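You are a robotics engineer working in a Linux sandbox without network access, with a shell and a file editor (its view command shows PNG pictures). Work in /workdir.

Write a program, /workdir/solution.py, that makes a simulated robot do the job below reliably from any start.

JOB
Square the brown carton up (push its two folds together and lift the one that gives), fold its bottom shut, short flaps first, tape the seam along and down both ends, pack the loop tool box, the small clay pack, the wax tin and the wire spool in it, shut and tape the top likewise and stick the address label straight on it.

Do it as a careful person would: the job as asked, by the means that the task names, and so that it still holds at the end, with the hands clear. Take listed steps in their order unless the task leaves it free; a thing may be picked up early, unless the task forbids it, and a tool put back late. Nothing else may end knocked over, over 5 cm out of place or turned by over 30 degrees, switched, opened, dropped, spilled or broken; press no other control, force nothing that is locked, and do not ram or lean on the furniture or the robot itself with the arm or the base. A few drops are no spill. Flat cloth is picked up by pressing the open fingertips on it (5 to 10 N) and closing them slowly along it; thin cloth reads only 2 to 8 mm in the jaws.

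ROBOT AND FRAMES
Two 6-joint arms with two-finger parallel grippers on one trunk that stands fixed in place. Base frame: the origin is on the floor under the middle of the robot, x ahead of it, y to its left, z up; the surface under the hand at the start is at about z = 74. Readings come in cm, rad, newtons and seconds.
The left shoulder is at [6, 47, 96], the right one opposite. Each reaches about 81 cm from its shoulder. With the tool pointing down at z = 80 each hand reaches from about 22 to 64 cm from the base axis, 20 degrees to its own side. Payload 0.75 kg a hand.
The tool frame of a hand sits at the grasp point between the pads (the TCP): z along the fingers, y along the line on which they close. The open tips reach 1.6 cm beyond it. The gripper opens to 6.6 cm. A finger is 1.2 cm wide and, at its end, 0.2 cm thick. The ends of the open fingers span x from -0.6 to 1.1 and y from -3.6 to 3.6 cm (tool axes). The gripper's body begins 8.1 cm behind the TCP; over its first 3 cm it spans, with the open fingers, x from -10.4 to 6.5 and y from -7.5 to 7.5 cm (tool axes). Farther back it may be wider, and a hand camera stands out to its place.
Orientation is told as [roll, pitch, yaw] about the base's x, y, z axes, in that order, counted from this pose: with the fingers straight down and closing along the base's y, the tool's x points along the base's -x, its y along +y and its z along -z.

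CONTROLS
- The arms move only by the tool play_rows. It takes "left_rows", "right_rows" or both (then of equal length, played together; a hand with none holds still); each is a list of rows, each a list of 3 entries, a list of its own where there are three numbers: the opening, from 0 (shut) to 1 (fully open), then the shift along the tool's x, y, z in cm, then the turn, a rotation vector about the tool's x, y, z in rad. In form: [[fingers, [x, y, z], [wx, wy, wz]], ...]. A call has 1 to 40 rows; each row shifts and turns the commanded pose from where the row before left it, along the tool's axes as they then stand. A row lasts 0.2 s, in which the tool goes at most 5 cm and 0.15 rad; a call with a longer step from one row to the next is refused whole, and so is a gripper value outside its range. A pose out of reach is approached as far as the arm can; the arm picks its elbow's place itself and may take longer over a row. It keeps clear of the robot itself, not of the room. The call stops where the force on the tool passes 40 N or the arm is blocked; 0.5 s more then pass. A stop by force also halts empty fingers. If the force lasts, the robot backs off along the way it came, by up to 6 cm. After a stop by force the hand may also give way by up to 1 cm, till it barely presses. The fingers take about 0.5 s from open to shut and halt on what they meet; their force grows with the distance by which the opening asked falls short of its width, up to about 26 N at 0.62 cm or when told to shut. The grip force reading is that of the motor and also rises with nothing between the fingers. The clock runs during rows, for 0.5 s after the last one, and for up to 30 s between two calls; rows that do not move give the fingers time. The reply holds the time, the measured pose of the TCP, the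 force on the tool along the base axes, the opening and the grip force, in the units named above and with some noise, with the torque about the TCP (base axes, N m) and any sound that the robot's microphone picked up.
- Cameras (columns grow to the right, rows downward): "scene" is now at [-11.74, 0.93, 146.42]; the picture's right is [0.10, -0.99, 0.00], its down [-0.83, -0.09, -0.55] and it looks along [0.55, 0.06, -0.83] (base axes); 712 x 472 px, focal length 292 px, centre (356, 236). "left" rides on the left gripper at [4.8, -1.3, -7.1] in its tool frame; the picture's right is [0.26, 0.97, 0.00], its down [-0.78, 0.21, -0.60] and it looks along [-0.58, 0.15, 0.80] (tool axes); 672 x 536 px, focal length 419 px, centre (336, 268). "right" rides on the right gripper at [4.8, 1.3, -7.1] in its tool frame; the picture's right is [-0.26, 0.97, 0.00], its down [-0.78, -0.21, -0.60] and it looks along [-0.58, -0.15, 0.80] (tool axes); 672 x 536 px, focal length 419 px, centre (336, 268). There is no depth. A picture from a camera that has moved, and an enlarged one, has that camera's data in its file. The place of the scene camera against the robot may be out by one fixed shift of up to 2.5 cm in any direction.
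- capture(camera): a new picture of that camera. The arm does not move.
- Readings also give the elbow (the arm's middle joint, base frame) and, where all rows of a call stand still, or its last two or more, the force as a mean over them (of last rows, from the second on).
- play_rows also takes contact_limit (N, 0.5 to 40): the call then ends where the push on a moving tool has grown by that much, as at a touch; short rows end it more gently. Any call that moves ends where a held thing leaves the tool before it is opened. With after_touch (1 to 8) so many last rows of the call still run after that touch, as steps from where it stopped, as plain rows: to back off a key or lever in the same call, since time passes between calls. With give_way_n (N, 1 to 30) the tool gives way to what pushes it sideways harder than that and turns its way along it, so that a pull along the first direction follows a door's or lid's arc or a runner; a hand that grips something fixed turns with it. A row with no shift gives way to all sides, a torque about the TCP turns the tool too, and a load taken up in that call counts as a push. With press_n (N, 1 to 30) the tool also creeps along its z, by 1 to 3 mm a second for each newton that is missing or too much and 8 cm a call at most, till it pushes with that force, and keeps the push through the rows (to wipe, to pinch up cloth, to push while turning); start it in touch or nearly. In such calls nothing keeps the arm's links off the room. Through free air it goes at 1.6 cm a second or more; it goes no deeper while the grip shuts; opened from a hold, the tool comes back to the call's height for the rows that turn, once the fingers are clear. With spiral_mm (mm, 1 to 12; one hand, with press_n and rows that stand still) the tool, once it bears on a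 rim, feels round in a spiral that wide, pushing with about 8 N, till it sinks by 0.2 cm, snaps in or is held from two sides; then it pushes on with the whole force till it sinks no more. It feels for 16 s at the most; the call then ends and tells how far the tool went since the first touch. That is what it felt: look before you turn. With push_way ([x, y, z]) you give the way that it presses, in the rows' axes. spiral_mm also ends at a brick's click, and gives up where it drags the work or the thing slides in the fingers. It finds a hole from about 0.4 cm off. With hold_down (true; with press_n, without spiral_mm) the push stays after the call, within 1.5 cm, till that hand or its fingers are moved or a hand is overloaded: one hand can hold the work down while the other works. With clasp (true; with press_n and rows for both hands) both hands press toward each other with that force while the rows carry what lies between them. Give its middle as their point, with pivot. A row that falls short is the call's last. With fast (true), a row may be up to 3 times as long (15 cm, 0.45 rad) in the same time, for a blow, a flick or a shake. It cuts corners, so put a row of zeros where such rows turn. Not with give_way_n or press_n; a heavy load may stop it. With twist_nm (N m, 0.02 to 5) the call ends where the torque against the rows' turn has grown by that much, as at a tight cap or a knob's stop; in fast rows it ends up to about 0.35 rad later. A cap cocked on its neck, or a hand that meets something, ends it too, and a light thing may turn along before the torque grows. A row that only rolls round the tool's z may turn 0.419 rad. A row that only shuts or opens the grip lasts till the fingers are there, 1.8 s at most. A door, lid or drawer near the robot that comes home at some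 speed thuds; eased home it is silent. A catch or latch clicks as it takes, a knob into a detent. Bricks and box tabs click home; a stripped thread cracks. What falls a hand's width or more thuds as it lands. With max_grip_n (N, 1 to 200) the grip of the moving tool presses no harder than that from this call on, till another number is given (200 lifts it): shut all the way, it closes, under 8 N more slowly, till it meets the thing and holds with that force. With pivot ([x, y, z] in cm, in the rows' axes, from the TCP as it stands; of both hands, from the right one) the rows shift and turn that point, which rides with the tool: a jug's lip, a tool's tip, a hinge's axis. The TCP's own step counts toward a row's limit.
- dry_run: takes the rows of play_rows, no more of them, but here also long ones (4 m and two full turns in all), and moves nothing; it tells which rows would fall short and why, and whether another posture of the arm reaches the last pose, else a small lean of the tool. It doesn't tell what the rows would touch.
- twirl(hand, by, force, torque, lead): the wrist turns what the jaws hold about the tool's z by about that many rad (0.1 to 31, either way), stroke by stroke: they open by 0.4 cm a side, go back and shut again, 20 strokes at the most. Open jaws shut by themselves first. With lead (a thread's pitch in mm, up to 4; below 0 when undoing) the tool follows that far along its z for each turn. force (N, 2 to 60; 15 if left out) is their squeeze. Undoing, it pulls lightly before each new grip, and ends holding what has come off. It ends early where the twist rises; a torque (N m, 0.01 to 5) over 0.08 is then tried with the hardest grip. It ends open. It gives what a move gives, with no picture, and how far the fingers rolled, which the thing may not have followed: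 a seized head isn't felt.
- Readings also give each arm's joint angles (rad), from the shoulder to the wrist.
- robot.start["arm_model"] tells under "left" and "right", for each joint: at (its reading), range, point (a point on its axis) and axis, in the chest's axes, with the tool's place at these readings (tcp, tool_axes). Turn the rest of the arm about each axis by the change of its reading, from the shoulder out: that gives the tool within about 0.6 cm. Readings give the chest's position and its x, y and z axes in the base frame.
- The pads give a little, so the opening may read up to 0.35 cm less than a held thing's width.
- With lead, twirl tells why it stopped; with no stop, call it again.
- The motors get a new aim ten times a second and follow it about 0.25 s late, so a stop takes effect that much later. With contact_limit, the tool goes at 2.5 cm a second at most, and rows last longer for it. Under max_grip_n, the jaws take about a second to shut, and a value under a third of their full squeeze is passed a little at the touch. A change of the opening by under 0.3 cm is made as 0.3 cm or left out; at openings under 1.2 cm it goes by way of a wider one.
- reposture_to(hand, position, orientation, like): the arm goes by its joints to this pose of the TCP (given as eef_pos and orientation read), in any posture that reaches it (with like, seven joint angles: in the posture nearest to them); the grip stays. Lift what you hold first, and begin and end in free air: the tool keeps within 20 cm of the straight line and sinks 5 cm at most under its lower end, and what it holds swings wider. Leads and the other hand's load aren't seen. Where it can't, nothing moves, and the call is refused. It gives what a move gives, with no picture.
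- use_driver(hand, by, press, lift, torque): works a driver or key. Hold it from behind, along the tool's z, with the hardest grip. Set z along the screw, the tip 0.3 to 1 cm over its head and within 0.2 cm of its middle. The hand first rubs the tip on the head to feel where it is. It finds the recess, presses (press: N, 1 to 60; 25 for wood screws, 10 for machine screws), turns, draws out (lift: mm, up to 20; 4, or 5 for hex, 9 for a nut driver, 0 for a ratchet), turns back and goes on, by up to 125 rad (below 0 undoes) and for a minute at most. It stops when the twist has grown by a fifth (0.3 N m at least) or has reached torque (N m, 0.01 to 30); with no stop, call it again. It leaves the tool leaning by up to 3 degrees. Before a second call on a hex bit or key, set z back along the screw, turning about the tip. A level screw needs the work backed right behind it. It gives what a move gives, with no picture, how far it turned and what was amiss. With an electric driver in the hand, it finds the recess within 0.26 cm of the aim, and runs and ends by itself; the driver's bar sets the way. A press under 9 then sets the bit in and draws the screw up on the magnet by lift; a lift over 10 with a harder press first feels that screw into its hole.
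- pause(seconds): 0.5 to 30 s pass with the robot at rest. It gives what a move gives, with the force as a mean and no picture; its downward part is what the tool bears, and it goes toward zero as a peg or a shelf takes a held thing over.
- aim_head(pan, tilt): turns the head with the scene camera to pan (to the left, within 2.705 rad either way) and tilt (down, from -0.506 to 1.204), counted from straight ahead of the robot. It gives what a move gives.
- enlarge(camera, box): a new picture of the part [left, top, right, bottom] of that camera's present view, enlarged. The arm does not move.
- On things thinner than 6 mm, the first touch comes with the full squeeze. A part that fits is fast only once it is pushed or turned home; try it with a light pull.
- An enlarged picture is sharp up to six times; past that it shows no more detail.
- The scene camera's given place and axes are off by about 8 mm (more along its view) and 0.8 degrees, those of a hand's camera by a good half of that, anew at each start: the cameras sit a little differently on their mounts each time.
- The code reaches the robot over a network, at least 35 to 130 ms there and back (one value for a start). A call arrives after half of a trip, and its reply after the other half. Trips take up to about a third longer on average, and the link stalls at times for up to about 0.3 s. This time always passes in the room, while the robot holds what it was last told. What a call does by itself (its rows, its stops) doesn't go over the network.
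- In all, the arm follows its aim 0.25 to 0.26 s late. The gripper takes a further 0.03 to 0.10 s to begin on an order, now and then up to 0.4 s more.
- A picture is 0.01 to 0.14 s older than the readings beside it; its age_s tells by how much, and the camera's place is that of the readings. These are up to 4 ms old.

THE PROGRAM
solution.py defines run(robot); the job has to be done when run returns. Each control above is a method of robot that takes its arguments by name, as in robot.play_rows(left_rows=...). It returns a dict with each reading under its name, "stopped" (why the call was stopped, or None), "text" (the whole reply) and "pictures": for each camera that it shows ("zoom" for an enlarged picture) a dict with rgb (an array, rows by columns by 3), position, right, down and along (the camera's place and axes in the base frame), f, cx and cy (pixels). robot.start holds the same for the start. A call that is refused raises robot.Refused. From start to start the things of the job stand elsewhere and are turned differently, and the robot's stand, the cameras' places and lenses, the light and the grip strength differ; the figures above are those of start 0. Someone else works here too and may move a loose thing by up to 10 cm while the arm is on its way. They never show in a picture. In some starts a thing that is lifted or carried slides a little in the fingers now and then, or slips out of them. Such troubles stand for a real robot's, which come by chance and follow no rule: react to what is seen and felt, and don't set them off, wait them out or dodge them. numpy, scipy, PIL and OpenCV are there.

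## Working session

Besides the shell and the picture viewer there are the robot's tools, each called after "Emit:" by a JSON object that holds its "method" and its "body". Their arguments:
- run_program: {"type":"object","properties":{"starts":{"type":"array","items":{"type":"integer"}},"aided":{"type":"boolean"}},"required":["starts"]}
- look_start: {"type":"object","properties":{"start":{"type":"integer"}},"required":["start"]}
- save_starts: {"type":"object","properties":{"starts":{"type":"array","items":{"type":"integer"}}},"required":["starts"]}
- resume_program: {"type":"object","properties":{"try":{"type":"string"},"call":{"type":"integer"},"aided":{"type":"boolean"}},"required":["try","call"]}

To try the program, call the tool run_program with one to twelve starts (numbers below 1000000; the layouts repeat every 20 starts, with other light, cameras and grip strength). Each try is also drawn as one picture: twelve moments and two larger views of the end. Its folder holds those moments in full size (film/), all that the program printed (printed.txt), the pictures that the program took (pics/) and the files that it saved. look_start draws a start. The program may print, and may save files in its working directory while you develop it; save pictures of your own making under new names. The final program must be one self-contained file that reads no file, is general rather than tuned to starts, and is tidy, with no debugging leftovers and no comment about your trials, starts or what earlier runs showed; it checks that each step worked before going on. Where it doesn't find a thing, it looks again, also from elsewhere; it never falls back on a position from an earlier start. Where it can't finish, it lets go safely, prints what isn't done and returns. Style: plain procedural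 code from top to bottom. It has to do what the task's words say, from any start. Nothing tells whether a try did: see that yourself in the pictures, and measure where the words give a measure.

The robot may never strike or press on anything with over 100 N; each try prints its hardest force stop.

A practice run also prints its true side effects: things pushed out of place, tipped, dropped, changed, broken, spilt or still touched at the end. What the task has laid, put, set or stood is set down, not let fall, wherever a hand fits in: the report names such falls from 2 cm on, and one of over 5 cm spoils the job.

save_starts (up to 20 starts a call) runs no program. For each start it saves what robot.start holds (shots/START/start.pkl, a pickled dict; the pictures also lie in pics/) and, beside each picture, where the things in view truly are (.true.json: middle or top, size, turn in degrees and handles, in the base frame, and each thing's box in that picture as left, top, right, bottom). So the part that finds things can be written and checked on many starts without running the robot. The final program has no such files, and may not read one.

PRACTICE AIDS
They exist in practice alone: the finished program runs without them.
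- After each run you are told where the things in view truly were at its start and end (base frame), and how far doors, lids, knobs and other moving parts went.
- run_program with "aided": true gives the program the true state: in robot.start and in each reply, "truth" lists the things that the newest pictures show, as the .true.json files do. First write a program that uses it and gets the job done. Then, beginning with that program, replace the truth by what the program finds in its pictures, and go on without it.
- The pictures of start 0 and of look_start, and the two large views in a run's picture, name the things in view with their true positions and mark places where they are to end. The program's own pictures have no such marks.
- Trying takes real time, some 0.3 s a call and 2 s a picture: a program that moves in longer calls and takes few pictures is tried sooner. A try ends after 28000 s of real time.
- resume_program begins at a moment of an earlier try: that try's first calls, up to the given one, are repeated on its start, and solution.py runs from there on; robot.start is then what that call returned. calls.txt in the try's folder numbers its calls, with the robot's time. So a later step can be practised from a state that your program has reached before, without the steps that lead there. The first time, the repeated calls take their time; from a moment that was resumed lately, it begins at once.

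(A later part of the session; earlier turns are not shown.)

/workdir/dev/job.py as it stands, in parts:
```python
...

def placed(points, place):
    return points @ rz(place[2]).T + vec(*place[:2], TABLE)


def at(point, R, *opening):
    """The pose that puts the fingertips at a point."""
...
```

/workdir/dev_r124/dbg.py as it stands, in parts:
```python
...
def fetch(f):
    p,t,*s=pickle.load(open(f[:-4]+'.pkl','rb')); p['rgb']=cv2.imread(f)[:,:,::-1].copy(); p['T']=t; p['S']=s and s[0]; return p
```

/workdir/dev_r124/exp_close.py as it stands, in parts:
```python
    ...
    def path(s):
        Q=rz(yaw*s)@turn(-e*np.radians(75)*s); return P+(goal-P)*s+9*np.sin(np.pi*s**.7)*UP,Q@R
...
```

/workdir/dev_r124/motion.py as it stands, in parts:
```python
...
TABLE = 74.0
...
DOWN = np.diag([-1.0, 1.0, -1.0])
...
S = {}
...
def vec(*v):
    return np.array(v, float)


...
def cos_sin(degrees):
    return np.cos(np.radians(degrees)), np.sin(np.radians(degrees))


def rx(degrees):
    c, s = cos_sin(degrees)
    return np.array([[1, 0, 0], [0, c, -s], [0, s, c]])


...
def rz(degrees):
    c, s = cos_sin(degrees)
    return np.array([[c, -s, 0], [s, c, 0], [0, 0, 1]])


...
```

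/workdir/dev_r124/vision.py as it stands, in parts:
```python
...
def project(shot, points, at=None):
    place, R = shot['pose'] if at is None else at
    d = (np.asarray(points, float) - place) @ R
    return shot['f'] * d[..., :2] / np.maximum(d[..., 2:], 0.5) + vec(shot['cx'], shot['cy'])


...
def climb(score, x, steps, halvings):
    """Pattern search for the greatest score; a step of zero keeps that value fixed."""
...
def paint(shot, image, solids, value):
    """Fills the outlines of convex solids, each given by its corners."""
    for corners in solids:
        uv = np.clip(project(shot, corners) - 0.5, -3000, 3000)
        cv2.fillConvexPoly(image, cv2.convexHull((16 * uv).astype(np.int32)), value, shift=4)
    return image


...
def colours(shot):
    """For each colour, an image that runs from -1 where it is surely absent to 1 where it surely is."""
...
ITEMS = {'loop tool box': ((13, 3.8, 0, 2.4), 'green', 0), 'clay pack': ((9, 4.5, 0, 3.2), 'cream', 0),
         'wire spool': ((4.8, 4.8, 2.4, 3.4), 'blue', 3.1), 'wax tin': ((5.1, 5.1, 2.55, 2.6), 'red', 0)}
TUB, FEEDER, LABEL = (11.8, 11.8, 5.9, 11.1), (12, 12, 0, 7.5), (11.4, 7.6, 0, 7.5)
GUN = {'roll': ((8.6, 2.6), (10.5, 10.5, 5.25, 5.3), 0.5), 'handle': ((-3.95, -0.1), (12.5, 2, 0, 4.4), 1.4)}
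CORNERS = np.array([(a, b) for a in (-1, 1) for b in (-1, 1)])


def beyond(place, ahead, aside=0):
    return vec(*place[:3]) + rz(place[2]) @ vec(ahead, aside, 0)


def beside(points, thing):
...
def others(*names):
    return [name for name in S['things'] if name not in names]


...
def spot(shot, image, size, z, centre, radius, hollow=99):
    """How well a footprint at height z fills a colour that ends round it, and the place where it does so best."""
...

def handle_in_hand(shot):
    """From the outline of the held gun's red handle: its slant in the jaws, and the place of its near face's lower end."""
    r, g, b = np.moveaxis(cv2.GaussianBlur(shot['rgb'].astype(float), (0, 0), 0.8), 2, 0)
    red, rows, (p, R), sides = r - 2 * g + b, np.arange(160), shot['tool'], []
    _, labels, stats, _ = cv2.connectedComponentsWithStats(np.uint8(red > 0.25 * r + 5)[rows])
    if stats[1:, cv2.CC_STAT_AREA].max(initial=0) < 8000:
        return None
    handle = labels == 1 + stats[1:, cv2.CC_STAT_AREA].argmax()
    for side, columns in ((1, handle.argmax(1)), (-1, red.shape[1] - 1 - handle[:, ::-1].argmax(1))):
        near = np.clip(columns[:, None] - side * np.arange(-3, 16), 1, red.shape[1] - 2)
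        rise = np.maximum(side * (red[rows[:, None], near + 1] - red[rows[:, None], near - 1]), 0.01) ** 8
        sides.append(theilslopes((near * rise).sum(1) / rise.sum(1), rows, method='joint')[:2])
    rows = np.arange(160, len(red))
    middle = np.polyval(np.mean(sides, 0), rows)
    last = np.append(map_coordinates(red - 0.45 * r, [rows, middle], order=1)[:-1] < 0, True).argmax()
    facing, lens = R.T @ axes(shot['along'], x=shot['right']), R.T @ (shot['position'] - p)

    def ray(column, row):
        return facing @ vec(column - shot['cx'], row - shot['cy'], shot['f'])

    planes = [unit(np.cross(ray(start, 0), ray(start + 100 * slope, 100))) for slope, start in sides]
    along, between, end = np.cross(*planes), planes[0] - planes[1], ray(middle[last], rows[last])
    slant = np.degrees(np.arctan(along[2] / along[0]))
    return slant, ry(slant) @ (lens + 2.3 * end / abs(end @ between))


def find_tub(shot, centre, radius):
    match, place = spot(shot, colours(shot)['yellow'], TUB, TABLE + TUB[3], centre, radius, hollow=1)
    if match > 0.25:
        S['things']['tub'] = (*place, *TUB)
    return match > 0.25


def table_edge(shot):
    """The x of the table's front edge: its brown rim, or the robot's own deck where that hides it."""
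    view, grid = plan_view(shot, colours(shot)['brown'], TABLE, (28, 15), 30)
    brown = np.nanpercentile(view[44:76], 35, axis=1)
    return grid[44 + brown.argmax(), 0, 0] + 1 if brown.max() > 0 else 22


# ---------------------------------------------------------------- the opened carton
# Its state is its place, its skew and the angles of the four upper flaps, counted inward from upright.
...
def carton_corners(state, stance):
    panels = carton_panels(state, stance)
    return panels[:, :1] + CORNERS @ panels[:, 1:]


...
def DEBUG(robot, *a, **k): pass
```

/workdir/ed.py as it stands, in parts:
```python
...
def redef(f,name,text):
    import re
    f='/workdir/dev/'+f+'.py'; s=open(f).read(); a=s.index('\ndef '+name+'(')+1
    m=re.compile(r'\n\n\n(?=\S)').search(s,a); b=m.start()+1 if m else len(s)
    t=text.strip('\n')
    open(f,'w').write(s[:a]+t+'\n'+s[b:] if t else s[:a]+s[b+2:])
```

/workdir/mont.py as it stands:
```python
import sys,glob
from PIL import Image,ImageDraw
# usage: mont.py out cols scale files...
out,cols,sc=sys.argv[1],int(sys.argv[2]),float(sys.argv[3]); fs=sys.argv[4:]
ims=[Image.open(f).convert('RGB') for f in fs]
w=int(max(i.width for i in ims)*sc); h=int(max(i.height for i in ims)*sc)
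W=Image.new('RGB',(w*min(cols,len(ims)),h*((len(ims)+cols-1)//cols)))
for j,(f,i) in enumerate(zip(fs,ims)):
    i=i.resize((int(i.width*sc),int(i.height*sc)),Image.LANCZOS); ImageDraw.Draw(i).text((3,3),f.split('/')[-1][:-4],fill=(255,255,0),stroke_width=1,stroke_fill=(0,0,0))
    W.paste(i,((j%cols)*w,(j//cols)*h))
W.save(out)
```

```bash
cd /workdir; cat dev/back.py; cat dev/hooks.py; cat dev/mock.py; cat dev/dbg.py
```

```text
from front import *


# ---------------------------------------------------------------- packing
# For each item: how far beside the seam it goes, on what height it stands, the tool's tilt toward the middle and its colour in there.

PACKING = {'loop tool box': (3.2, 0, 14, 'green'), 'clay pack': (-3.2, 0, -14, 'pale'),
           'wire spool': (3, 2.6, 10, 'blue'), 'wax tin': (-3.2, 3.3, -10, 'red')}


def spread_flaps(robot):
    """Bends the long flaps so far outward that the hand fits between them."""
    look_at_carton(robot, *ALL_FLAPS)
    bend_long_flaps(robot, packing_station(), 4, -55)
    for hand in HANDS:
        let_go(robot, hand)
    look_at_carton(robot, *ALL_FLAPS)
    return S['carton'][[NEAR, FAR]].max() < -12


def put_in(robot, name, box):
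    """Sets a held item down in the middle of the carton, where the short flaps will not sweep."""
    (c, u, w), (aside, level, tilt, _), (offset, facing) = box, PACKING[name], in_hand(vec(0, 0, 0), *USUAL)

    def holding(along, height, share):
        R = turn(-np.radians(tilt * share) * u) @ axes(UP, x=u)
        floor = TABLE + 0.9 + level + share * ITEMS[name][0][1] / 2 * abs(cos_sin(tilt)[1])
        return vec(*c[:2], floor + height * (17.5 - level)) + along * u + aside * share * w + R @ (offset - TABLE * UP), R @ facing

    shift(robot, 'left', 10 * UP)
    path = [holding(*key) for key in through([(20, 1, 0), (10, 1, 0), (3, 1, 0), (0.5, 0.6, 0.3), (0, 0.35, 0.9), (0, 0.12, 1)], 4)]
    swing(robot, 'left', *holding(22, 1, 0))
    play(robot, {'left': path})
    settle(robot, 'left')
    DEBUG(robot, 'over', 'left', quiet=True)
    move(robot, 'left', *holding(0, 0, 1), step=0.5)
    DEBUG(robot, 'down', 'left')
    release(robot, name)
    withdraw(robot, 'left', 3, 0)
    play(robot, {'left': path[-6:3:-1]})


def over_carton(along):
    c, u, _ = box_at(S['carton'])
    return at(c + along * u + 10.5 * UP, leaning(u, 14, u))


def is_packed(robot, name):
    """Looks into the carton from the left hand for a fair patch of an item's colour."""
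    move(robot, 'left', *over_carton(7.5))
    shot = take(robot, 'left')
    inside = solid((*S['carton'][:3], WIDTH - 1, LENGTH - 3, 0, 4), 4)
    share = covered(shot, np.float32(colours(shot)[PACKING[name][3]] > 0.5), [inside])[1]
    DEBUG(robot, 'packed', name, shot, share)
    if share > 0.025:
        del S['things'][name]
    return share > 0.025


def pack(robot, name):
    box = look_at_carton(robot, *ALL_FLAPS)
    if not find_item(close_up(robot, vec(*item_place(name)[:2], TABLE + 2), 19), name, item_place(name), 13):
        swing(robot, 'left', *over_carton(22))
        if is_packed(robot, name):
            return True
        park(robot, 'left')
    if best_grasp(name, item_place(name), [USUAL])[0] < 0:
        shift_item(robot, name)
        return False
    pick(robot, name, [USUAL])
    put_in(robot, name, box)
    return is_packed(robot, name)


# ---------------------------------------------------------------- the label

def on_label(point, yaw, pitch, skew):
    """The pose with the jaws flat on a point of the label, which runs on toward yaw and down by pitch."""
    return at(point, rz(yaw) @ ry(pitch) @ rz(skew) @ axes([1, 0, 0], y=-UP))


def at_label(skew, back=0, up=0, ahead=0):
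    """The pose for pinching the label's free end, with the hand skewed in its plane; or so far off it."""
    place = S['things']['label'][:3]
    point = vec(1.2 + skew / 130 - LABEL[0] / 2 + ahead, 0, LABEL[3] + up) - back * rz(skew)[:, 0]
    return on_label(placed(point, place), place[2], 14, skew)


def label_skew():
    """The least skew at which the hand comes to the label clear of all else."""
    def merit(skew):
        path = [at_label(skew), at_label(skew, 3, 0.5), at_label(skew, 4, 4.5), at_label(skew, 0, 11, 2)]
        room = min(clearance(hull(*point, 0.35), others('label', 'feeder')) for point in path)
        return min(room, 30 * ease('left', path, -1), 3) + skew / 100

    DEBUG(None, 'note', 'skews', [merit(skew) for skew in range(0, -46, -15)])
    return max(range(0, -46, -15), key=merit)


def take_label(robot):
    """Pinches the label's free end and peels it off upward."""
    look_for_label(robot)
    S['skew'] = skew = label_skew()
    rebend(robot, 'left', *at_label(skew, 6, 17), -1)
    S['left']['grip'] = 1
    move(robot, 'left', *at_label(skew, 7, 11))
    known = S['things']['label'][:2]
    seen = spot_label(take(robot, 'left'), known, 12, LABEL[3], 0.15)
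    if seen is None or np.linalg.norm(seen[:2] - known) > 2:
        raise Mishap('the label is not where it was')
    approach(robot, 'left', *at_label(skew, 3, 0.5), 0.35, 4 * UP)
    move(robot, 'left', *at_label(skew), step=0.5)
    settle(robot, 'left')
    DEBUG(robot, 'at', 'left')
    hold('left', 'label')
    grip(robot, 'left', 0, 4)
    move(robot, 'left', *at_label(skew, 0, 6.6, 1.8), step=0.4)
    shift(robot, 'left', 5 * UP, step=0.7)
    DEBUG(robot, 'off', 'left')


def label_on_carton(robot, height=0):
    """The place at which the head sees the label on the carton, or so high over it; or None."""
    c = box_at(S['carton'])[0] + height * UP
    shot = close_up(robot, c, 16)
    DEBUG(robot, 'label', shot)
    return spot_label(shot, c, 7, c[2] + 0.2 - TABLE)


def wiping(middle, along, height, gap, push):
    u = box_at(S['carton'])[1]
    return *at(middle + along * u + height * UP, leaning(-u, 35, u)), max(AJAR, gap / 6.6), -push * UP


def lay_label(robot):
    """Lowers the label till its free end lies on the carton, pins that with the right hand, lets the other end go and dabs it down."""
    (c, u, w), skew = box_at(S['carton']), S['skew']
    middle = c - 3.1 * w - skew / 25 * u + 0.2 * UP

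    def holding(along, height, pitch):
        return on_label(middle + along * u + height * UP, S['carton'][YAW] - 90, pitch * (1 - skew / 53), skew)

    swing(robot, 'left', *holding(10, 10, 8))
    move(robot, 'left', *holding(3.4, 6, 8))
    settle(robot, 'left')
    if label_on_carton(robot, 4) is None:
        hold('left', None)
        raise Mishap('the label is not in the left hand')
    play(robot, {'left': [holding(*key) for key in through([(3.4, 6, 8), (3.4, 3.6, 8), (3.9, 2.2, 12), (4.2, 1.3, 16)], 6)]})
    approach(robot, 'right', *wiping(middle, -4.2, 1.5, 0, 0)[:3], 7 * UP - 2 * u)
    keys = [(-4.2, 1.5, 0, 0), (-4.2, 0.3, 0, 0), (-4.2, 0.3, 0, 7)]
    play(robot, {'right': [wiping(middle, *key) for key in through(keys)]})
    DEBUG(robot, 'pinned', *HANDS)
    hold('left', None)
    play(robot, {'left': [(*holding(*key), 0.2) for key in through([(4.2, 1.9, 16), (4.2, 1.9, 16), (7.5, 2.2, 16), (11, 6, 20)], 6)]})
    move(robot, 'left', *holding(16, 18, 10))
    park(robot, 'left')
    keys = keys[:0:-1]
    for along in (-1.5, 1.5):
        keys += [(along - 1.5, 2, 0, 0), (along, 1.2, 0, 0), (along, 0.3, 0, 4), (along, 0.3, 0, 0)]
    play(robot, {'right': [wiping(middle, *key) for key in through(keys + [(1.5, 7, 0, 0)])]})


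def put_label_on(robot):
    bring_to_station(robot)
    if label_on_carton(robot) is None:
        S['things']['carton'] = (*S['carton'][:3], WIDTH + 1, LENGTH + 1, 0, WALL + 0.5)
        take_label(robot)
        lay_label(robot)
        park(robot, *HANDS)
    return label_on_carton(robot) is not None


def rub_label_down(robot):
    """With the carton held, wipes along the label's middle and its edges; then checks that it lies straight."""
    box = look_at_carton(robot)
    place = label_on_carton(robot)
    if place is None:
        return False
    middle, keys = vec(*place[:2], box[0][2] + 0.2), [(5, 2.5, 0, 0)]
    hold_far_flap(robot, box)
    approach(robot, 'right', *wiping(middle, *keys[0])[:3], 7 * UP - 2 * box[1])
    for gap in (0, 4.6):
        keys += [(5, 2.5, gap, 0), (5, 0.3, gap, 0), *[(along, 0.3, gap, 7) for along in (5, 2, -1.5, -5)], (-5, 0.3, gap, 0), (-5, 2.5, gap, 0)]
    play(robot, {'right': [wiping(middle, *key) for key in through(keys)]})
    withdraw(robot, 'right', 6, 5)
    lift_left_hand(robot, box[2])
    look_at_carton(robot)
    place = label_on_carton(robot)
    return place is not None and abs((place[YAW] - S['carton'][YAW]) % 180 - 90) < 8


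# ---------------------------------------------------------------- the job

def put_down(robot, hand):
    held = S[hand]['holds']
    if held == 'tape gun':
        lift_gun(robot, box_at(S['carton']))
        return_gun(robot)
    elif held == 'label':
        shift(robot, hand, 8 * UP)
        lay_label(robot)
    elif held in ITEMS:
        set_down(robot, held, *S['grasp'], 20)


def get_clear(robot, hand):
    hold(hand, None)
    grip(robot, hand, max(0.6, min(1, (width(hand) + 1) / 6.6)), 3, max_grip_n=200)
    if pose(hand)[0][2] < 104:
        withdraw(robot, hand, 5, 1)
        shift(robot, hand, max(0, 102 - S[hand]['aim'][0][2]) * UP)
    park(robot, hand)


def recover(robot):
    """Puts down what the hands hold and takes them clear, the right one first."""
    for hand, action in product(HANDS[::-1], (put_down, get_clear)):
        for _ in range(3):
            for each in HANDS:
                anchor(robot, each)
                rest(each)
            with suppress(Mishap, robot.Refused):
                action(robot, hand)
                break


def persist(robot, what, step, tries):
    """Repeats a step till its check passes."""
    for S['attempt'] in range(tries):
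        try:
            if step(robot):
                return True
        except (Mishap, robot.Refused) as trouble:
            print(f'While trying to {what}: {trouble}')
            DEBUG(robot, 'mishap', trouble)
            recover(robot)
    return False


def shutting(end):
    return [(f"fold the {end}'s short flaps", fold_short_flaps, 3), (f"fold the {end}'s long flaps", fold_long_flaps, 3),
            (f'tape the {end}', tape_seam, 7)]


STEPS = [('calibrate on the flat carton', get_bearings, 6), ('find the things', survey, 2), ('make room', make_room, 12),
         ('square the carton up', square_up, 9), ('stand it up', stand_up, 3), *shutting('bottom'), ('turn it over', turn_over, 6),
         ('spread its long flaps', spread_flaps, 3), *[(f'pack the {name}', partial(pack, name=name), 6) for name in PACKING],
         *shutting('top'), ('put the label on', put_label_on, 4), ('rub it down, straight', rub_label_down, 2)]


def run(robot):
    begin(robot)
    for k, step in enumerate(STEPS):
        if not persist(robot, *step):
            print('Not done:', '; '.join(what for what, _, _ in STEPS[k:]))
            return
    print('The carton is packed, taped and labelled.')
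from dbg import *
import vision,job,front,back
from back import *
N={'loop tool box':'loop tool box','clay pack':'small clay pack','wire spool':'wire spool','wax tin':'wax tin','label':'address label','gun':'red tape gun'}
RB=[None]
def save(shot,tag,draw=lambda im:0):
    name=f'{RB[0].n:04d}_{tag}'.replace(' ','')
    keep({k:v for k,v in shot.items() if k!='colours'},name); im=shot['rgb'][:,:,::-1].copy(); draw(im)
    os.makedirs('o',exist_ok=True); cv2.imwrite(f'o/{name}.jpg',im)
def DEBUG(robot,tag,*a,**k):
    robot=RB[0]; n=f'[{robot.n}]'
    if tag=='item':
        name,q,shot,*more=a; base=name.replace(' there',''); t=S['things'].get('handle' if base=='gun' else base); tr=T.get(N[base])
        log(n,name,f'{q:.2f}',*[f'{x:.2f}' for x in more],t and vec(*t[:3]).round(1),tr and t and ('err',(vec(*t[:2])-tr['centre'][:2]).round(1),round((t[2]-tr['yaw']+45)%90-45)))
        if 'tool' in shot or q<.6: save(shot,name,lambda im:t and cv2.polylines(im,[cv2.convexHull(project(shot,solid(t,7.5*(base=='label'))).astype(np.int32))],True,(255,255,0)))
    elif tag=='carton':
        s,e,b,shot=a; d={''.join(w[0] for w in m[13:].replace(' flap','').split()):round(t['now']) for m,t in T.items() if 'now' in t and 'carton' in m}
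        log(n,'carton',s.round(1),f'{e:.2f} {b:.2f}',' '.join(f'{k}{v}' for k,v in d.items() if k[1]!='w' or k=='lw'))
        save(shot,'carton',lambda im:[cv2.circle(im,(int(u),int(v)),1,(255,255,0),-1) for u,v in carton_edges(shot,carton_panels(s,S.get('stance','lying')))[0]])
    elif tag in('grasp','goal','note'): log(n,tag,*[np.round(x,1) if not isinstance(x,str) else x for x in a])
    elif tag=='packed': save(a[1],'packed'); log('packed',a[0],round(a[2],3),{n:round(covered(a[1],np.float32(colours(a[1])[v[3]]>.5),[solid((*S['carton'][:3],14,19,0,4),4)])[1],3) for n,v in PACKING.items()},T.get(N[a[0]],{}).get('centre'))
    elif tag=='picture': save(a[0],'pic')
    elif tag=='label': save(a[0],'lab'); tr=T.get('address label'); k=T.get('brown carton'); log(n,'label true',tr and (tr['centre'],tr['yaw']),k and k['yaw'])
    elif tag=='film': save(close_up(robot,a[0],16),'film'); tr=T.get('address label'); log(n,'film',tr and (tr['centre'],tr['yaw']))
    elif tag=='mishap':
        log(n,'MISHAP',a[0]); st(n+' at',*HANDS); log('where',' < '.join(f'{f.name}:{f.lineno}' for f in traceback.extract_tb(a[0].__traceback__)[:0:-1] if f.name not in('play','send','move','shift','g')))
        if 'overview' in S: save(close_up(robot,vec(40,0,TABLE+8),34),'mishap')
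    elif tag=='tape':
        r=roller_place(box_at(S['carton']),0); r=roller_place(box_at(S['carton']),pried()*(-1 if r[0]>15 and r[2]<0 else 1))
        log(n,'tape',a[0] if isinstance(a[0],str) else a[0][:3].round(1),'r',r.round(1),'F',force('right').round(0),'L',force('left').round(0),'w',width('right'),'q',joints('right').round(1),S['read']['right_grasp_force'])
        if S.get('film'):
            c,u,w=box_at(S['carton']); save(take(robot,'right'),'g'); save(close_up(robot,c+r[0]*u-11*u+4*UP,16),'t'); g=T.get('red tape gun'); k=T.get('brown carton inside')
            if g and k: log('   true gun',(np.array([u,w,UP])@(vec(*g['centre'])-c)+vec(11.35,0,0)).round(1),g['yaw'],'carton',(np.array([u,w,UP])@(vec(*k['top'])-c)).round(1),k['yaw'],'roll',(np.array([u,w,UP])@(pose('right')[0]+pose('right')[1]@SLANT.T@ROLL-c)+vec(11.35,0,0)).round(1),'handle',g.get('handles') and (np.array([u,w,UP])@(vec(*g['handles'][0])-c)+vec(11.35,0,0)).round(1),'tilt',g.get('tilt'),'tcp',(np.array([u,w,UP])@(pose('right')[0]-c)+vec(11.35,0,0)).round(1))

    elif tag=='width': log('width',width(a[0])) if abs(width(a[0])-.3)>.12 else 0
    elif k.get('quiet'): pass
    else: st(f'{n} {tag}',*a) if a else None
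vision.DEBUG=job.DEBUG=front.DEBUG=back.DEBUG=DEBUG
def drive(robot,steps=None,until=99,count=99,**more):
    steps=steps or STEPS; first_step=0
    if robot.start.get('time_s',1)!=0:
        cks=[(int(k),pickle.load(open(f'/workdir/runs/{src}/ck_{k}.pkl','rb'))) for src,k,*_ in map(str.split,open('/workdir/resume.txt').read().strip().split('\n'))]
        k,(n,state,t,tt)=min(cks,key=lambda c:abs(c[1][1]['read']['time_s']-robot.start['time_s'])); first_step=k+1
        robot=Counter(robot,n); S.clear(); S.update(state,heard=[]); T.update(t); TT.update(tt)
    else:
        robot=Counter(robot); begin(robot); T.update({t['name']:t for t in robot.start.get('truth',[])}); TT.update(T)
        S['variant']=int(robot.start['left_eef_pos'][0]*100)%2
    RB[0]=robot; S.update(more); until=min(until,first_step+count-1)
    try:
        for k,step in list(enumerate(steps))[first_step:until+1]:
            S['step']=k; ok=persist(robot,*step)
            pickle.dump((robot.n,S,T,TT),open(f'ck_{k}.pkl','wb')); pickle.dump(REC,open('rec.pkl','wb'))
            log('==','done' if ok else 'FAILED',k,step[0],'tries',S['attempt']+1,'call',robot.n,'t',S['read']['time_s'],*(('gun',TT['red tape gun']['centre'][:2],TT['red tape gun']['yaw']) if k in(1,7,16) and 'red tape gun' in TT else ()))
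            if not ok: print('FAILED',step[0]); break
    except Exception:
        log(traceback.format_exc()); print('EXC',traceback.format_exc()[-300:])
"""logic check: ideal robot, stubbed vision"""
import sys,pickle,dis,builtins; sys.path.insert(0,'/workdir/dev')
import motion,vision,job,front,back
from back import *
from layouts import things
MODS=(motion,vision,job,front,back)
def undefined():
    for m in MODS:
        def walk(c):
            for i in dis.get_instructions(c):
                if i.opname in('LOAD_GLOBAL',) and not hasattr(m,i.argval) and not hasattr(builtins,i.argval): print('UNDEFINED',m.__name__,c.co_name,i.argval)
            for k in c.co_consts:
                if hasattr(k,'co_code'): walk(k)
        walk(compile(open(m.__file__).read(),m.__file__,'exec'))
def why(q):
    o={f'lo{i}':q[i]-Q_LOW[i] for i in range(6)}|{f'hi{i}':Q_HIGH[i]-q[i] for i in range(6)}|{'reach':q[2]-.45,'sing':abs(q[4])-.15,'bent':2-q[4]}
    k=min(o,key=o.get); return o[k],k
class Rb:
    class Refused(Exception): pass
    def __init__(s,k):
        s.start=pickle.load(open(f'/workdir/shots/{k}/start.pkl','rb')); s.n=0; s.rows=0
    def rep(s):
        r=dict(stopped=None,text='heard: rip'); s.n+=1
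        for h in HANDS:
            if 'q' not in S[h]: return s.start
            q=S[h]['q']; p,R=fk(h,q); held=S[h]['holds']
            r.update({h+'_eef_pos':p,h+'_orientation':Rot.from_matrix(R@DOWN.T).as_euler('xyz'),h+'_joint angles':np.insert(q,2,0),h+'_grasp_force':22,h+'_width':{'flap':.3,'tape gun':2.2,'label':0}.get(held,3.5 if held else S[h]['grip']*6.6)})
        return r
    def play_rows(s,**k): s.rows+=len(k.get('left_rows',k.get('right_rows'))); return s.rep()
    def reposture_to(s,hand,like,**k):
        if 'q' in S[hand]: S[hand]['q']=np.delete(like,2)
        return s.rep() if all('q' in S.get(h,{}) for h in HANDS) else s.start
    def pause(s,**k): return s.rep()
W={}; HH=(float(sys.argv[2]),HANDLE_END-vec(float(sys.argv[3]),0,0)) if len(sys.argv)>3 else None
def setall(**k):
    for m in MODS:
        for n,f in k.items(): setattr(m,n,f)
cmd=motion.command
def command(h,q):
    s=why(q)
    if np.abs(q-S[h]['q']).max()>1: s=min(s,(-1,'spin'))
    fr=sys._getframe(2)
    while fr.f_code.co_name in('move','shift','swing','approach','withdraw','settle','grip','press','roll_on','both','steer'): fr=fr.f_back
    key=(fr.f_code.co_name,h); W[key]=min(W.get(key,(9,'')),s); return cmd(h,q)
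def sim(k):
    T=things(k); N={'loop tool box':'loop tool box','clay pack':'small clay pack','wire spool':'wire spool','wax tin':'wax tin'}
    ox,oy=np.array(T.get('lid',T.get('shellac tub'))['centre'][:2])-[46,52.5]
    c=T['brown carton inside']; e=rz(c['yaw']); flat=vec(*(np.array(c['top'][:2])+4.2*e[:2,1]+7.5*e[:2,0]),c['yaw'])
    def cal(r): S['scene']={}; park(r,*HANDS); return flat
    def fi(shot,name,*a):
        if name not in S['things']: t=T.get(N[name],dict(centre=[64+ox,35+oy],yaw=0)); S['things'][name]=(*t['centre'][:2],t['yaw'],*ITEMS[name][0])
        return True
    def fl(*a):
        t=T['address label']; p=vec(*t['centre'][:2],t['yaw']%180-90); S['things'].update(label=(*p,*LABEL),feeder=(*beyond(p,2),*FEEDER)); return True
    def fg(*a):
        p=S['gun']=vec(39.6+ox,-40.6+oy,10); S['things'].update({n:(*beyond(p,*o),*s) for n,(o,s,_) in GUN.items()}); return True
    def ft(*a): S['things']['tub']=(46+ox,52.5+oy,0,*TUB)
    def fc(shot,g,stance,free):
        g=g.copy(); f=sys._getframe(2).f_code.co_name if sys._getframe(1).f_code.co_name=='<genexpr>' else sys._getframe(1).f_code.co_name
        if f in('wall_angle','<genexpr>','max'): return g,1-abs(g[3]+15)/200,1
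        if f=='find_stance': return g,float(stance==['on flaps','lying','on bottom'][S['attempt']]),1
        return g,1,1
    wa=front.__dict__.setdefault('wa0',front.wall_angle)
    def wang(r): wa(r); S['flat']=S['goal']; S['carton'][3]=0; S['carton'][:3]=beyond(S['goal'],-7.5)+vec(0,0,90); return [0,70,86][S['attempt']]
    setall(colours=lambda s:__import__('collections').defaultdict(lambda:np.ones(3)),spot_label=lambda s,c,r,h,*a:(vec(*c[:2],101) if h<8 or 'skew' in S else None),calibrate=cal,find_item=fi,find_label=fl,find_gun=fg,find_tub=ft,fit_carton=fc,take=lambda *a:{},close_up=lambda *a:{},table_edge=lambda s:26+ox,
           find_flat=lambda r,g:flat if S.setdefault('ff',[]).append(1) or len(S['ff'])==1 else S['goal'],covered=lambda *a:(1,1),item_colour=lambda *a:0,shows_tape=lambda *a:True,handle_in_hand=lambda s:HH,command=command,wall_angle=wang)
    W.clear(); r=Rb(k); run(r); print(k,'calls',r.n,'rows',r.rows,'skew',S.get('skew'),' '.join(f'{a}/{h[0]}:{v[1]}{v[0]:.2f}' for (a,h),v in W.items() if v[0]<.08))
if __name__=='__main__':
    undefined()
    for k in eval(sys.argv[1]): sim(k)
import pickle,json,os,sys,traceback
import numpy as np
from vision import *
np.set_printoptions(precision=2,suppress=True,linewidth=200)
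def force(h): return np.array(S['read'][h+'_contact_force'])
class Counter:
    def __init__(s,robot,n=0): s._r=robot; s.n=n; s.start=robot.start; s.Refused=robot.Refused
    def __getattr__(s,name):
        f=getattr(s._r,name)
        def g(**k):
            s.n+=1
            try: r=f(**k)
            except s.Refused as e: log(f'  [{s.n}] REFUSED',name,str(e)[:150]); raise
            if 'truth' in r: T.clear(); T.update({t['name']:t for t in r['truth']}); TT.update(T)
            if r.get('stopped'): log(f'  [{s.n}] STOP',r['stopped'][:150])
            extra=[l for l in r['text'].split('\n') if l and not l.startswith(('left_','right_','time_s','chest','head pan','right joints','left joints','stopped','stops so','taken')) and 'times; it has' not in l and 'the force is the mean' not in l]
            if extra and name!='dry_run': log(f'  [{s.n}] TEXT',extra)
            if name=='play_rows':
                REC.append((s.n,S.get('step'),*[(tip(h),S[h]['aim'][0]+S[h]['aim'][1]@TIP,np.array(r[h+'_contact_force']),r[h+'_width']) for h in HANDS if not note(r) is None]))
            return r
        return g
T={}; TT={}; REC=[]
_log=[None]
def log(*a):
    if _log[0] is None: _log[0]=open('log.txt','w')
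    print(*a,file=_log[0],flush=True)
def st(tag,*hands):
    for h in hands or HANDS:
        p,R=pose(h); a=S[h]['aim']
        log(tag,h[0],'tip',tip(h).round(1),'e',(p-a[0]).round(1),'er',np.degrees(rotvec(R@a[1].T)).round(0),'F',force(h).round(0),'w',width(h),'q',joints(h).round(1))
def keep(p,name):
    os.makedirs('s',exist_ok=True)
    cv2.imwrite(f's/{name}.png',p['rgb'][:,:,::-1]); pickle.dump(({k:v for k,v in p.items() if k!='rgb'},dict(T),{k:S.get(k) for k in ('carton','stance','things','station')}),open(f's/{name}.pkl','wb'))
def fetch(f):
    p,t,*s=pickle.load(open(f[:-4]+'.pkl','rb')); p['rgb']=cv2.imread(f)[:,:,::-1].copy(); p['T']=t; p['S']=s and s[0]; return p
```

```bash
cd /workdir; ls runs | tail -15; for r in 124_start46 124_start50 112_start48 113_start39; do echo $r; ls runs/$r/s | grep -E "gun|mishap" | grep png | tr '\n' ' '; echo; done; ls runs/*/s/*gun*.png | wc -l; cat ed.py | head -30; cat resume.txt
```

```text
121_start39
122_start38
123_start39
124_start41
124_start43
124_start46
124_start49
124_start50
124_start52
124_start55
124_start57
124_start58
124_start59
124_start60
124_start64
124_start46
0257_gun.png 0316_mishap.png 0351_mishap.png 0448_mishap.png 0676_gun.png 0679_gun.png 0680_mishap.png 0725_gun.png 0726_mishap.png 0771_gun.png 0772_mishap.png 0816_gun.png 0817_mishap.png 0859_gun.png 0860_mishap.png 0902_gun.png 0903_mishap.png 0948_gun.png 0949_mishap.png 
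124_start50
0114_mishap.png 0341_gun.png 0447_gun.png 0546_gun.png 0598_mishap.png 0880_gun.png 0881_mishap.png 0912_gun.png 0913_gun.png 0914_gun.png 0918_gun.png 0922_gun.png 0926_gun.png 0927_mishap.png 0954_gun.png 0955_gun.png 0956_gun.png 0960_gun.png 0964_gun.png 0968_gun.png 0969_mishap.png 0996_gun.png 0997_gun.png 0998_gun.png 1002_gun.png 1006_gun.png 1010_gun.png 1011_mishap.png 1038_gun.png 1039_gun.png 1040_gun.png 1044_gun.png 1048_gun.png 1052_gun.png 1053_mishap.png 1080_gun.png 1081_gun.png 1082_gun.png 1086_gun.png 1090_gun.png 1094_gun.png 1095_mishap.png 1122_gun.png 1123_gun.png 1124_gun.png 1128_gun.png 1132_gun.png 1136_gun.png 1137_mishap.png 
112_start48
0286_gun.png 0339_mishap.png 0368_gun.png 0375_mishap.png 0419_gun.png 0420_mishap.png 
113_start39
0279_gun.png 0614_gun.png 0617_gun.png 0700_gun.png 0798_gun.png 0815_mishap.png 
208
def sub(f,a,b,n=1):
    f='/workdir/dev/'+f+'.py'; s=open(f).read(); assert s.count(a)==n,(f,a,s.count(a)); open(f,'w').write(s.replace(a,b))
def redef(f,name,text):
    import re
    f='/workdir/dev/'+f+'.py'; s=open(f).read(); a=s.index('\ndef '+name+'(')+1
    m=re.compile(r'\n\n\n(?=\S)').search(s,a); b=m.start()+1 if m else len(s)
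    t=text.strip('\n')
    open(f,'w').write(s[:a]+t+'\n'+s[b:] if t else s[:a]+s[b+2:])
113_start33 6
113_start38 6
113_start39 15
113_start37 15
```

```bash
cd /workdir; python3 mont.py v/a.png 3 0.6 runs/124_start46/s/0316_mishap.png runs/124_start46/s/0679_gun.png runs/124_start50/s/0912_gun.png runs/124_start50/s/0918_gun.png runs/112_start48/s/0339_mishap.png runs/113_start39/s/0815_mishap.png; ls runs/*/s/*gun*.png | awk -F/ '{print $2}' | uniq -c | tail -40 | tr '\n' ' '
```

```text
      3 112_start35       2 112_start36       3 112_start38       3 112_start39       3 112_start44       3 112_start48       3 113_start31       3 113_start33       2 113_start34       5 113_start37       3 113_start38       5 113_start39       4 113_start40       2 113_start42       3 113_start45       2 113_start47       2 113_start48       3 113_start56       1 114_start33       2 115_start39       2 116_start39       2 117_start39       2 118_start39       1 119_start38       2 120_start39       2 121_start39       1 122_start38       2 123_start39       1 124_start41       2 124_start43       9 124_start46       2 124_start49      40 124_start50       2 124_start52       2 124_start55       3 124_start57       2 124_start58       3 124_start59       5 124_start60       6 124_start64 
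```

View /workdir/v/a.png

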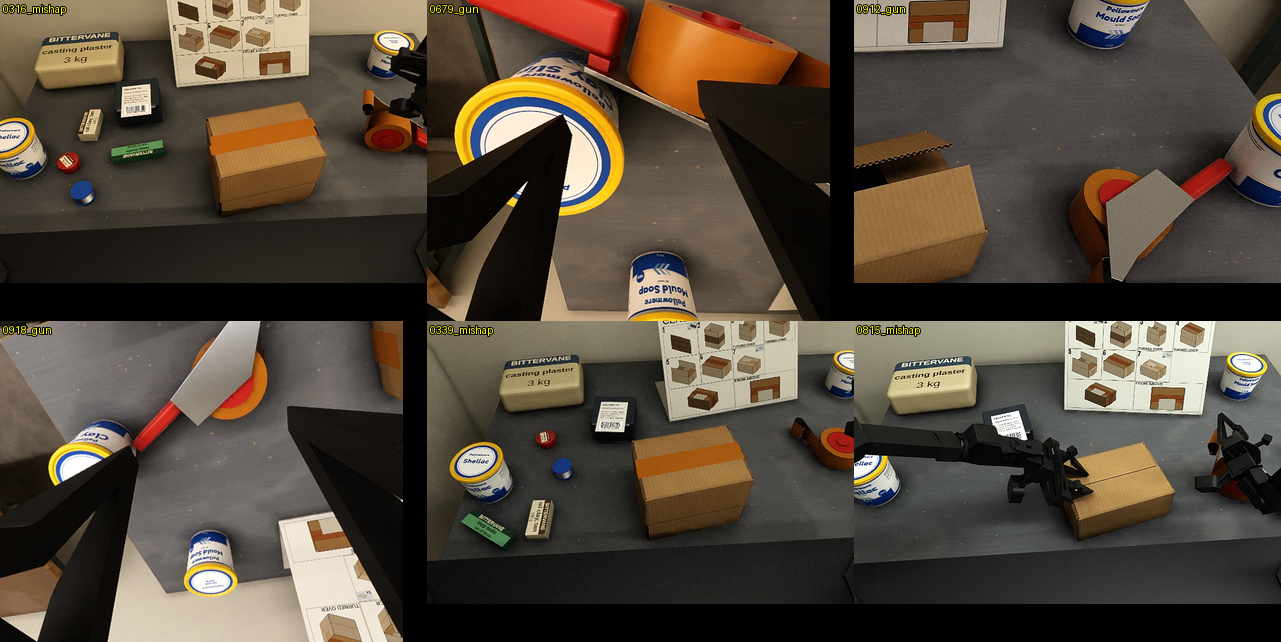

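```bash
cd /workdir; cp -r dev dev_r124b; cat > /tmp/e.py <<'EOF'
import sys; sys.path.insert(0,'/workdir'); from ed import *
sub('vision',"""GUN = {'roll': ((8.6, 2.6), (10.5, 10.5, 5.25, 5.3), 0.5), 'handle': ((-3.95, -0.1), (12.5, 2, 0, 4.4), 1.4)}
CORNERS = np.array([(a, b) for a in (-1, 1) for b in (-1, 1)])
""","""CORNERS = np.array([(a, b) for a in (-1, 1) for b in (-1, 1)])
CIRCLE = np.array(cos_sin(np.arange(0, 360, 15))).T


def placed(points, place):
    return points @ rz(place[2]).T + vec(*place[:2], TABLE)
""")
sub('job','''def placed(points, place):
    return points @ rz(place[2]).T + vec(*place[:2], TABLE)


''','')
redef('vision','solid','''
def prism(outline, low, high):
    return np.vstack([np.c_[outline, np.full(len(outline), z)] for z in (low, high)])


def solid(thing, foot=0):
    """The corners of a block, or of a can if it has a rounding."""
    length, wide, rounding, high = thing[3:]
    return placed(prism(CIRCLE * rounding if rounding else CORNERS * vec(length, wide) / 2, foot, high), thing)
''')
redef('vision','item_colour','''
def in_sight(shot, colour, names):
    """A colour, made neutral where the carton or some other things may hide it."""
    hidden = [solid(np.add(thing, (0, 0, 0, 1, 1, 0.5 * (thing[5] > 0), 0.3)), 7 * (name == 'label'))
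              for name, thing in S['things'].items() if name in names]
    hidden += [solid(S['things']['carton'])] if S['stance'] == 'lying' else list(carton_corners(S['carton'], S['stance']))
    return paint(shot, colours(shot)[colour].copy(), hidden, -0.1)


def item_colour(shot, name):
    return in_sight(shot, ITEMS[name][1], ('left tub', 'label', 'roll', 'handle'))
''')
redef('vision','find_gun','')
redef('vision','find_tub','')
sub('vision','''def handle_in_hand(shot):''','''def find_tub(shot, name, centre, radius):
    match, place = spot(shot, colours(shot)['yellow'], TUB, TABLE + TUB[3], centre, radius, hollow=1)
    DEBUG(None, 'note', name, 100 * match, place)
    if match > 0.25:
        S['things'][name] = (*place, *TUB)


# ---------------------------------------------------------------- seeing the tape gun
# Its axes: x up its handle from the grip, y toward its roll, z toward its side plate. Its place is that of its roll.
# It lies on its plate; after a fall it may lie plate up, or stand on edge in one of three ways.

ROLL = vec(-8.6, 2.6, -0.6)
GUN = (prism(ROLL[:2] + 5.25 * CIRCLE, -3, 1.8), prism(vec(3.95, -0.1) + CORNERS * vec(6.25, 1), -2.1, 0.9),
       prism([(-0.8, -1.5), (-0.8, 4.2), (-11.5, 4.2), (-19.7, -2.5), (-18.5, -4)], 2.1, 2.3))
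GUN_STANCES = (DOWN, DOWN @ rx(180), *(DOWN @ rx(90) @ rz(angle) for angle in (21, -56, 174)))


def gun_pose(place, stance=0):
    R = rz(place[2]) @ GUN_STANCES[stance]
    return vec(*(place[:2] - R[:2] @ ROLL), TABLE - (np.vstack(GUN) @ R[2]).min()), R


def find_gun(shot, centre, radius, stances=range(len(GUN_STANCES))):
    """Fits the gun's orange roll and red handle, as far as its plate does not hide them."""
    def shown(place, stance, parts=slice(2)):
        p, R = gun_pose(place, stance)
        solids = [p + part @ R.T for part in GUN]
        return covered(shot, orange, solids[parts], solids[2:] if (shot['pose'][0] - p) @ R[:, 2] > 2.3 else ())

    def fit(stance):
        guesses = [vec(*roll[:2], yaw) for yaw in range(-180, 180, 6)]
        place, score = climb(lambda x: shown(x, stance)[0], max(guesses, key=lambda x: shown(x, stance)[0]), vec(1.5, 1.5, 6), 4)
        return score * (0.95 if stance else 1), place, stance

    orange = in_sight(shot, 'orange', ())
    _, roll = spot(shot, orange, (10.5, 10.5, 5.25, 5.3), TABLE + 4, centre, radius)
    fits = [fit(stance) for stance in stances]
    _, place, stance = max(fits, key=first)
    match = min(shown(place, stance, slice(k, k + 1))[1] for k in (0, 1))
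    if match > 0.2:
        S['gun'], S['gun stance'] = place, stance
        S['things'].update(roll=(*place, 10.5, 10.5, 5.25, 5.3), handle=(*beyond(place, -12.55, -2.7), 12.5, 2, 0, 4.4))
    DEBUG(None, 'gun', match, shot, fits)
    return match > 0.2


def handle_in_hand(shot):''')
redef('vision','covered','''
def covered(shot, image, solids, covers=()):
    """The sum and the mean of an image over the outlines of some solids, less those of some others."""
    mask = paint(shot, paint(shot, np.zeros(image.shape, np.uint8), solids, 1), covers, 0)
    mean = cv2.mean(image, mask)[0]
    return mean * cv2.countNonZero(mask), mean
''')
# move table_edge before the gun section
s=open('/workdir/dev/vision.py').read()
a=s.index('def table_edge'); b=s.index('# ---------------------------------------------------------------- the opened carton')
te=s[a:b]; s=s[:a]+s[b:]
k=s.index('# ---------------------------------------------------------------- seeing the tape gun')
open('/workdir/dev/vision.py','w').write(s[:k]+te+s[k:])
EOF
python3 /tmp/e.py
cat > dev/tgun.py <<'EOF'
import sys,glob,time; sys.path.insert(0,'/workdir/dev')
from dbg import *
import vision
L=[None]
def D(r,tag,*a,**k):
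    if tag=='gun': L[0]=a
vision.DEBUG=D
def draw(shot,place,st):
    im=shot['rgb'][:,:,::-1].copy(); p,R=gun_pose(place,st)
    for part in GUN: cv2.polylines(im,[cv2.convexHull(np.clip(project(shot,p+part@R.T),-3000,3000).astype(np.int32))],True,(255,255,0))
    return im
if __name__=='__main__':
  os.makedirs('/workdir/v/g',exist_ok=True)
  for f in sys.argv[1:]:
    shot=fetch(f); S.clear(); S.update(shot['S']); tr=shot['T'].get('red tape gun')
    if not tr: continue
    t=time.time(); ok=find_gun(shot,tr['centre'][:2],14); m,_,fits=L[0]; sc,place,st=max(fits,key=first); p,R=gun_pose(place,st)
    print(f.split('/')[-3],f.split('/')[-1][:9],'H' if 'tool' in shot else 'S',ok,f'{m:.2f}',st,place.round(1),[round(x[0]/sc,2) for x in fits],'err',(p+R@vec(-4.68,1.57,-.6)-tr['centre']).round(1),tr['yaw'],tr.get('tilt'),f'{time.time()-t:.1f}s')
    cv2.imwrite('/workdir/v/g/'+f.split('/')[-3]+'_'+f.split('/')[-1],draw(shot,place,st))
EOF
python3 dev/tgun.py runs/124_start46/s/{0257_gun,0316_mishap,0351_mishap,0448_mishap,0676_gun,0679_gun}.png runs/124_start50/s/{0341_gun,0598_mishap,0880_gun,0912_gun,0913_gun,0914_gun,0918_gun}.png runs/112_start48/s/{0339_mishap,0368_gun,0375_mishap}.png
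```

```text
124_start46 0316_mish S True 0.86 0 [ 45.4 -46.   51.8] [1.0, 0.35, 0.96, 0.65, 0.8] err [ 2.6 -1.3 -2. ] 71.0 90 0.2s
124_start46 0679_gun. H True 0.51 2 [ 36.3 -56.   76.5] [0.79, 0.34, 1.0, 0.8, 0.93] err [ 1.3 -0.  -0.1] 76.0 90 0.2s
124_start50 0598_mish S False -1.00 1 [ 34.3 -43.9 121.9] [-1.07, 1.0, 0.09, 0.29, 0.13] err [ 0.1 -0.5 -0.3] 120.0 176 0.1sTraceback (most recent call last):
  File "/workdir/dev/tgun.py", line 18, in <module>
    print(f.split('/')[-3],f.split('/')[-1][:9],'H' if 'tool' in shot else 'S',ok,f'{m:.2f}',st,place.round(1),[round(x[0]/sc,2) for x in fits],'err',(p+R@vec(-4.68,1.57,-.6)-tr['centre']).round(1),tr['yaw'],tr.get('tilt'),f'{time.time()-t:.1f}s')
                                                                                                                      ~~~~^~~
ZeroDivisionError: float division by zero
```

```bash
cd /workdir; sed -i 's|round(x\[0\]/sc,2)|round(x[0]/(sc+1e-6),2)|' dev/tgun.py; python3 dev/tgun.py runs/124_start50/s/{0880_gun,0912_gun,0913_gun,0914_gun,0918_gun}.png runs/112_start48/s/{0339_mishap,0368_gun,0375_mishap}.png; python3 dev/tgun.py $(ls runs/11[23]_*/s/*gun*.png runs/124_*/s/*gun*.png | grep -v -E "124_start(46|50)") > /tmp/g.txt; wc -l /tmp/g.txt; awk '{print $3,$4,$6}' /tmp/g.txt | sort | uniq -c; head -12 /tmp/g.txt; grep -v "True [0-9.]* 0 " /tmp/g.txt
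```

```text
124_start50 0880_gun. H False 0.00 3 [ 36.9 -23.2 -54. ] [-18927758385.0, -875708644.76, -13375786243.24, 0.0, -9935302535.27] err [ 0.7 25.1  7.5] 120.0 176 0.2s
124_start50 0912_gun. S False 0.08 3 [ 32.7 -38.5 -40.1] [-2.12, -1.1, 0.39, 1.0, 0.55] err [-3.7  9.5  7.5] 120.0 176 0.2s
124_start50 0913_gun. S False -1.00 2 [ 34.2 -39.7 -40.5] [-0.77, 0.38, 1.0, 0.97, 0.97] err [-4.3 10.1  2.1] 120.0 176 0.2s
124_start50 0914_gun. S True 0.57 1 [ 34.3 -43.7 121.9] [-0.86, 1.0, 0.04, 0.18, 0.07] err [ 0.1 -0.3 -0.3] 120.0 176 0.2s
124_start50 0918_gun. H False -1.00 1 [ 35.2 -39.   33. ] [9.72, 1.0, 2.93, 4.02, 4.84] err [-4.   6.9 -0.3] 120.0 176 0.2s
112_start48 0339_mish S False 0.00 0 [ 46.4 -53.2  78.4] [1.0, 0.42, 0.9, 0.89, 0.76] err [ 0.9 -0.3 -0. ] 75.0 0 0.2s
112_start48 0375_mish S False 0.00 4 [  41.   -49.2 -111. ] [-0.06, 0.29, 0.23, -0.0, 1.0] err [-5.4  2.2 -1.1] 102.0 28 0.1s
0 /tmp/g.txt
```

```bash
cd /workdir; cat > /tmp/v.py <<'EOF'
import sys; sys.path.insert(0,'/workdir/dev')
from tgun import *
ims=[]
for f in sys.argv[1:]:
    shot=fetch(f); S.clear(); S.update(shot['S']); o=in_sight(shot,'orange',())
    a=cv2.imread('/workdir/v/g/'+f.split('/')[-3]+'_'+f.split('/')[-1]); 
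    if a is None: a=shot['rgb'][:,:,::-1]
    ims.append(np.vstack([cv2.resize(a,(356,260)),cv2.resize(cv2.cvtColor(np.uint8((o+1)*127),cv2.COLOR_GRAY2BGR),(356,260))]))
cv2.imwrite('/workdir/v/a.png',np.vstack([np.hstack(ims[k:k+4]) for k in range(0,len(ims),4)]))
EOF
python3 /tmp/v.py runs/124_start50/s/{0912_gun,0913_gun,0914_gun,0918_gun}.png runs/112_start48/s/{0339_mishap,0375_mishap}.png runs/124_start46/s/{0316_mishap,0679_gun}.png; python3 - <<'EOF'
import sys; sys.path.insert(0,'/workdir/dev')
from dbg import *
s=fetch('/workdir/runs/124_start64/s/'+sorted(f for f in os.listdir('/workdir/runs/124_start64/s') if 'gun.png' in f)[0]); print(s['T'].keys())
EOF
```

```text
dict_keys(['brown carton', 'loop tool box', 'brown carton inside', 'small clay pack', 'wax tin', 'wire spool', 'address label', 'brown carton left bottom flap', 'brown carton left wall', 'brown carton front bottom flap', 'brown carton back bottom flap', 'brown carton back wall', 'brown carton right bottom flap', 'brown carton left top flap', 'brown carton front top flap', 'brown carton back top flap'])
```

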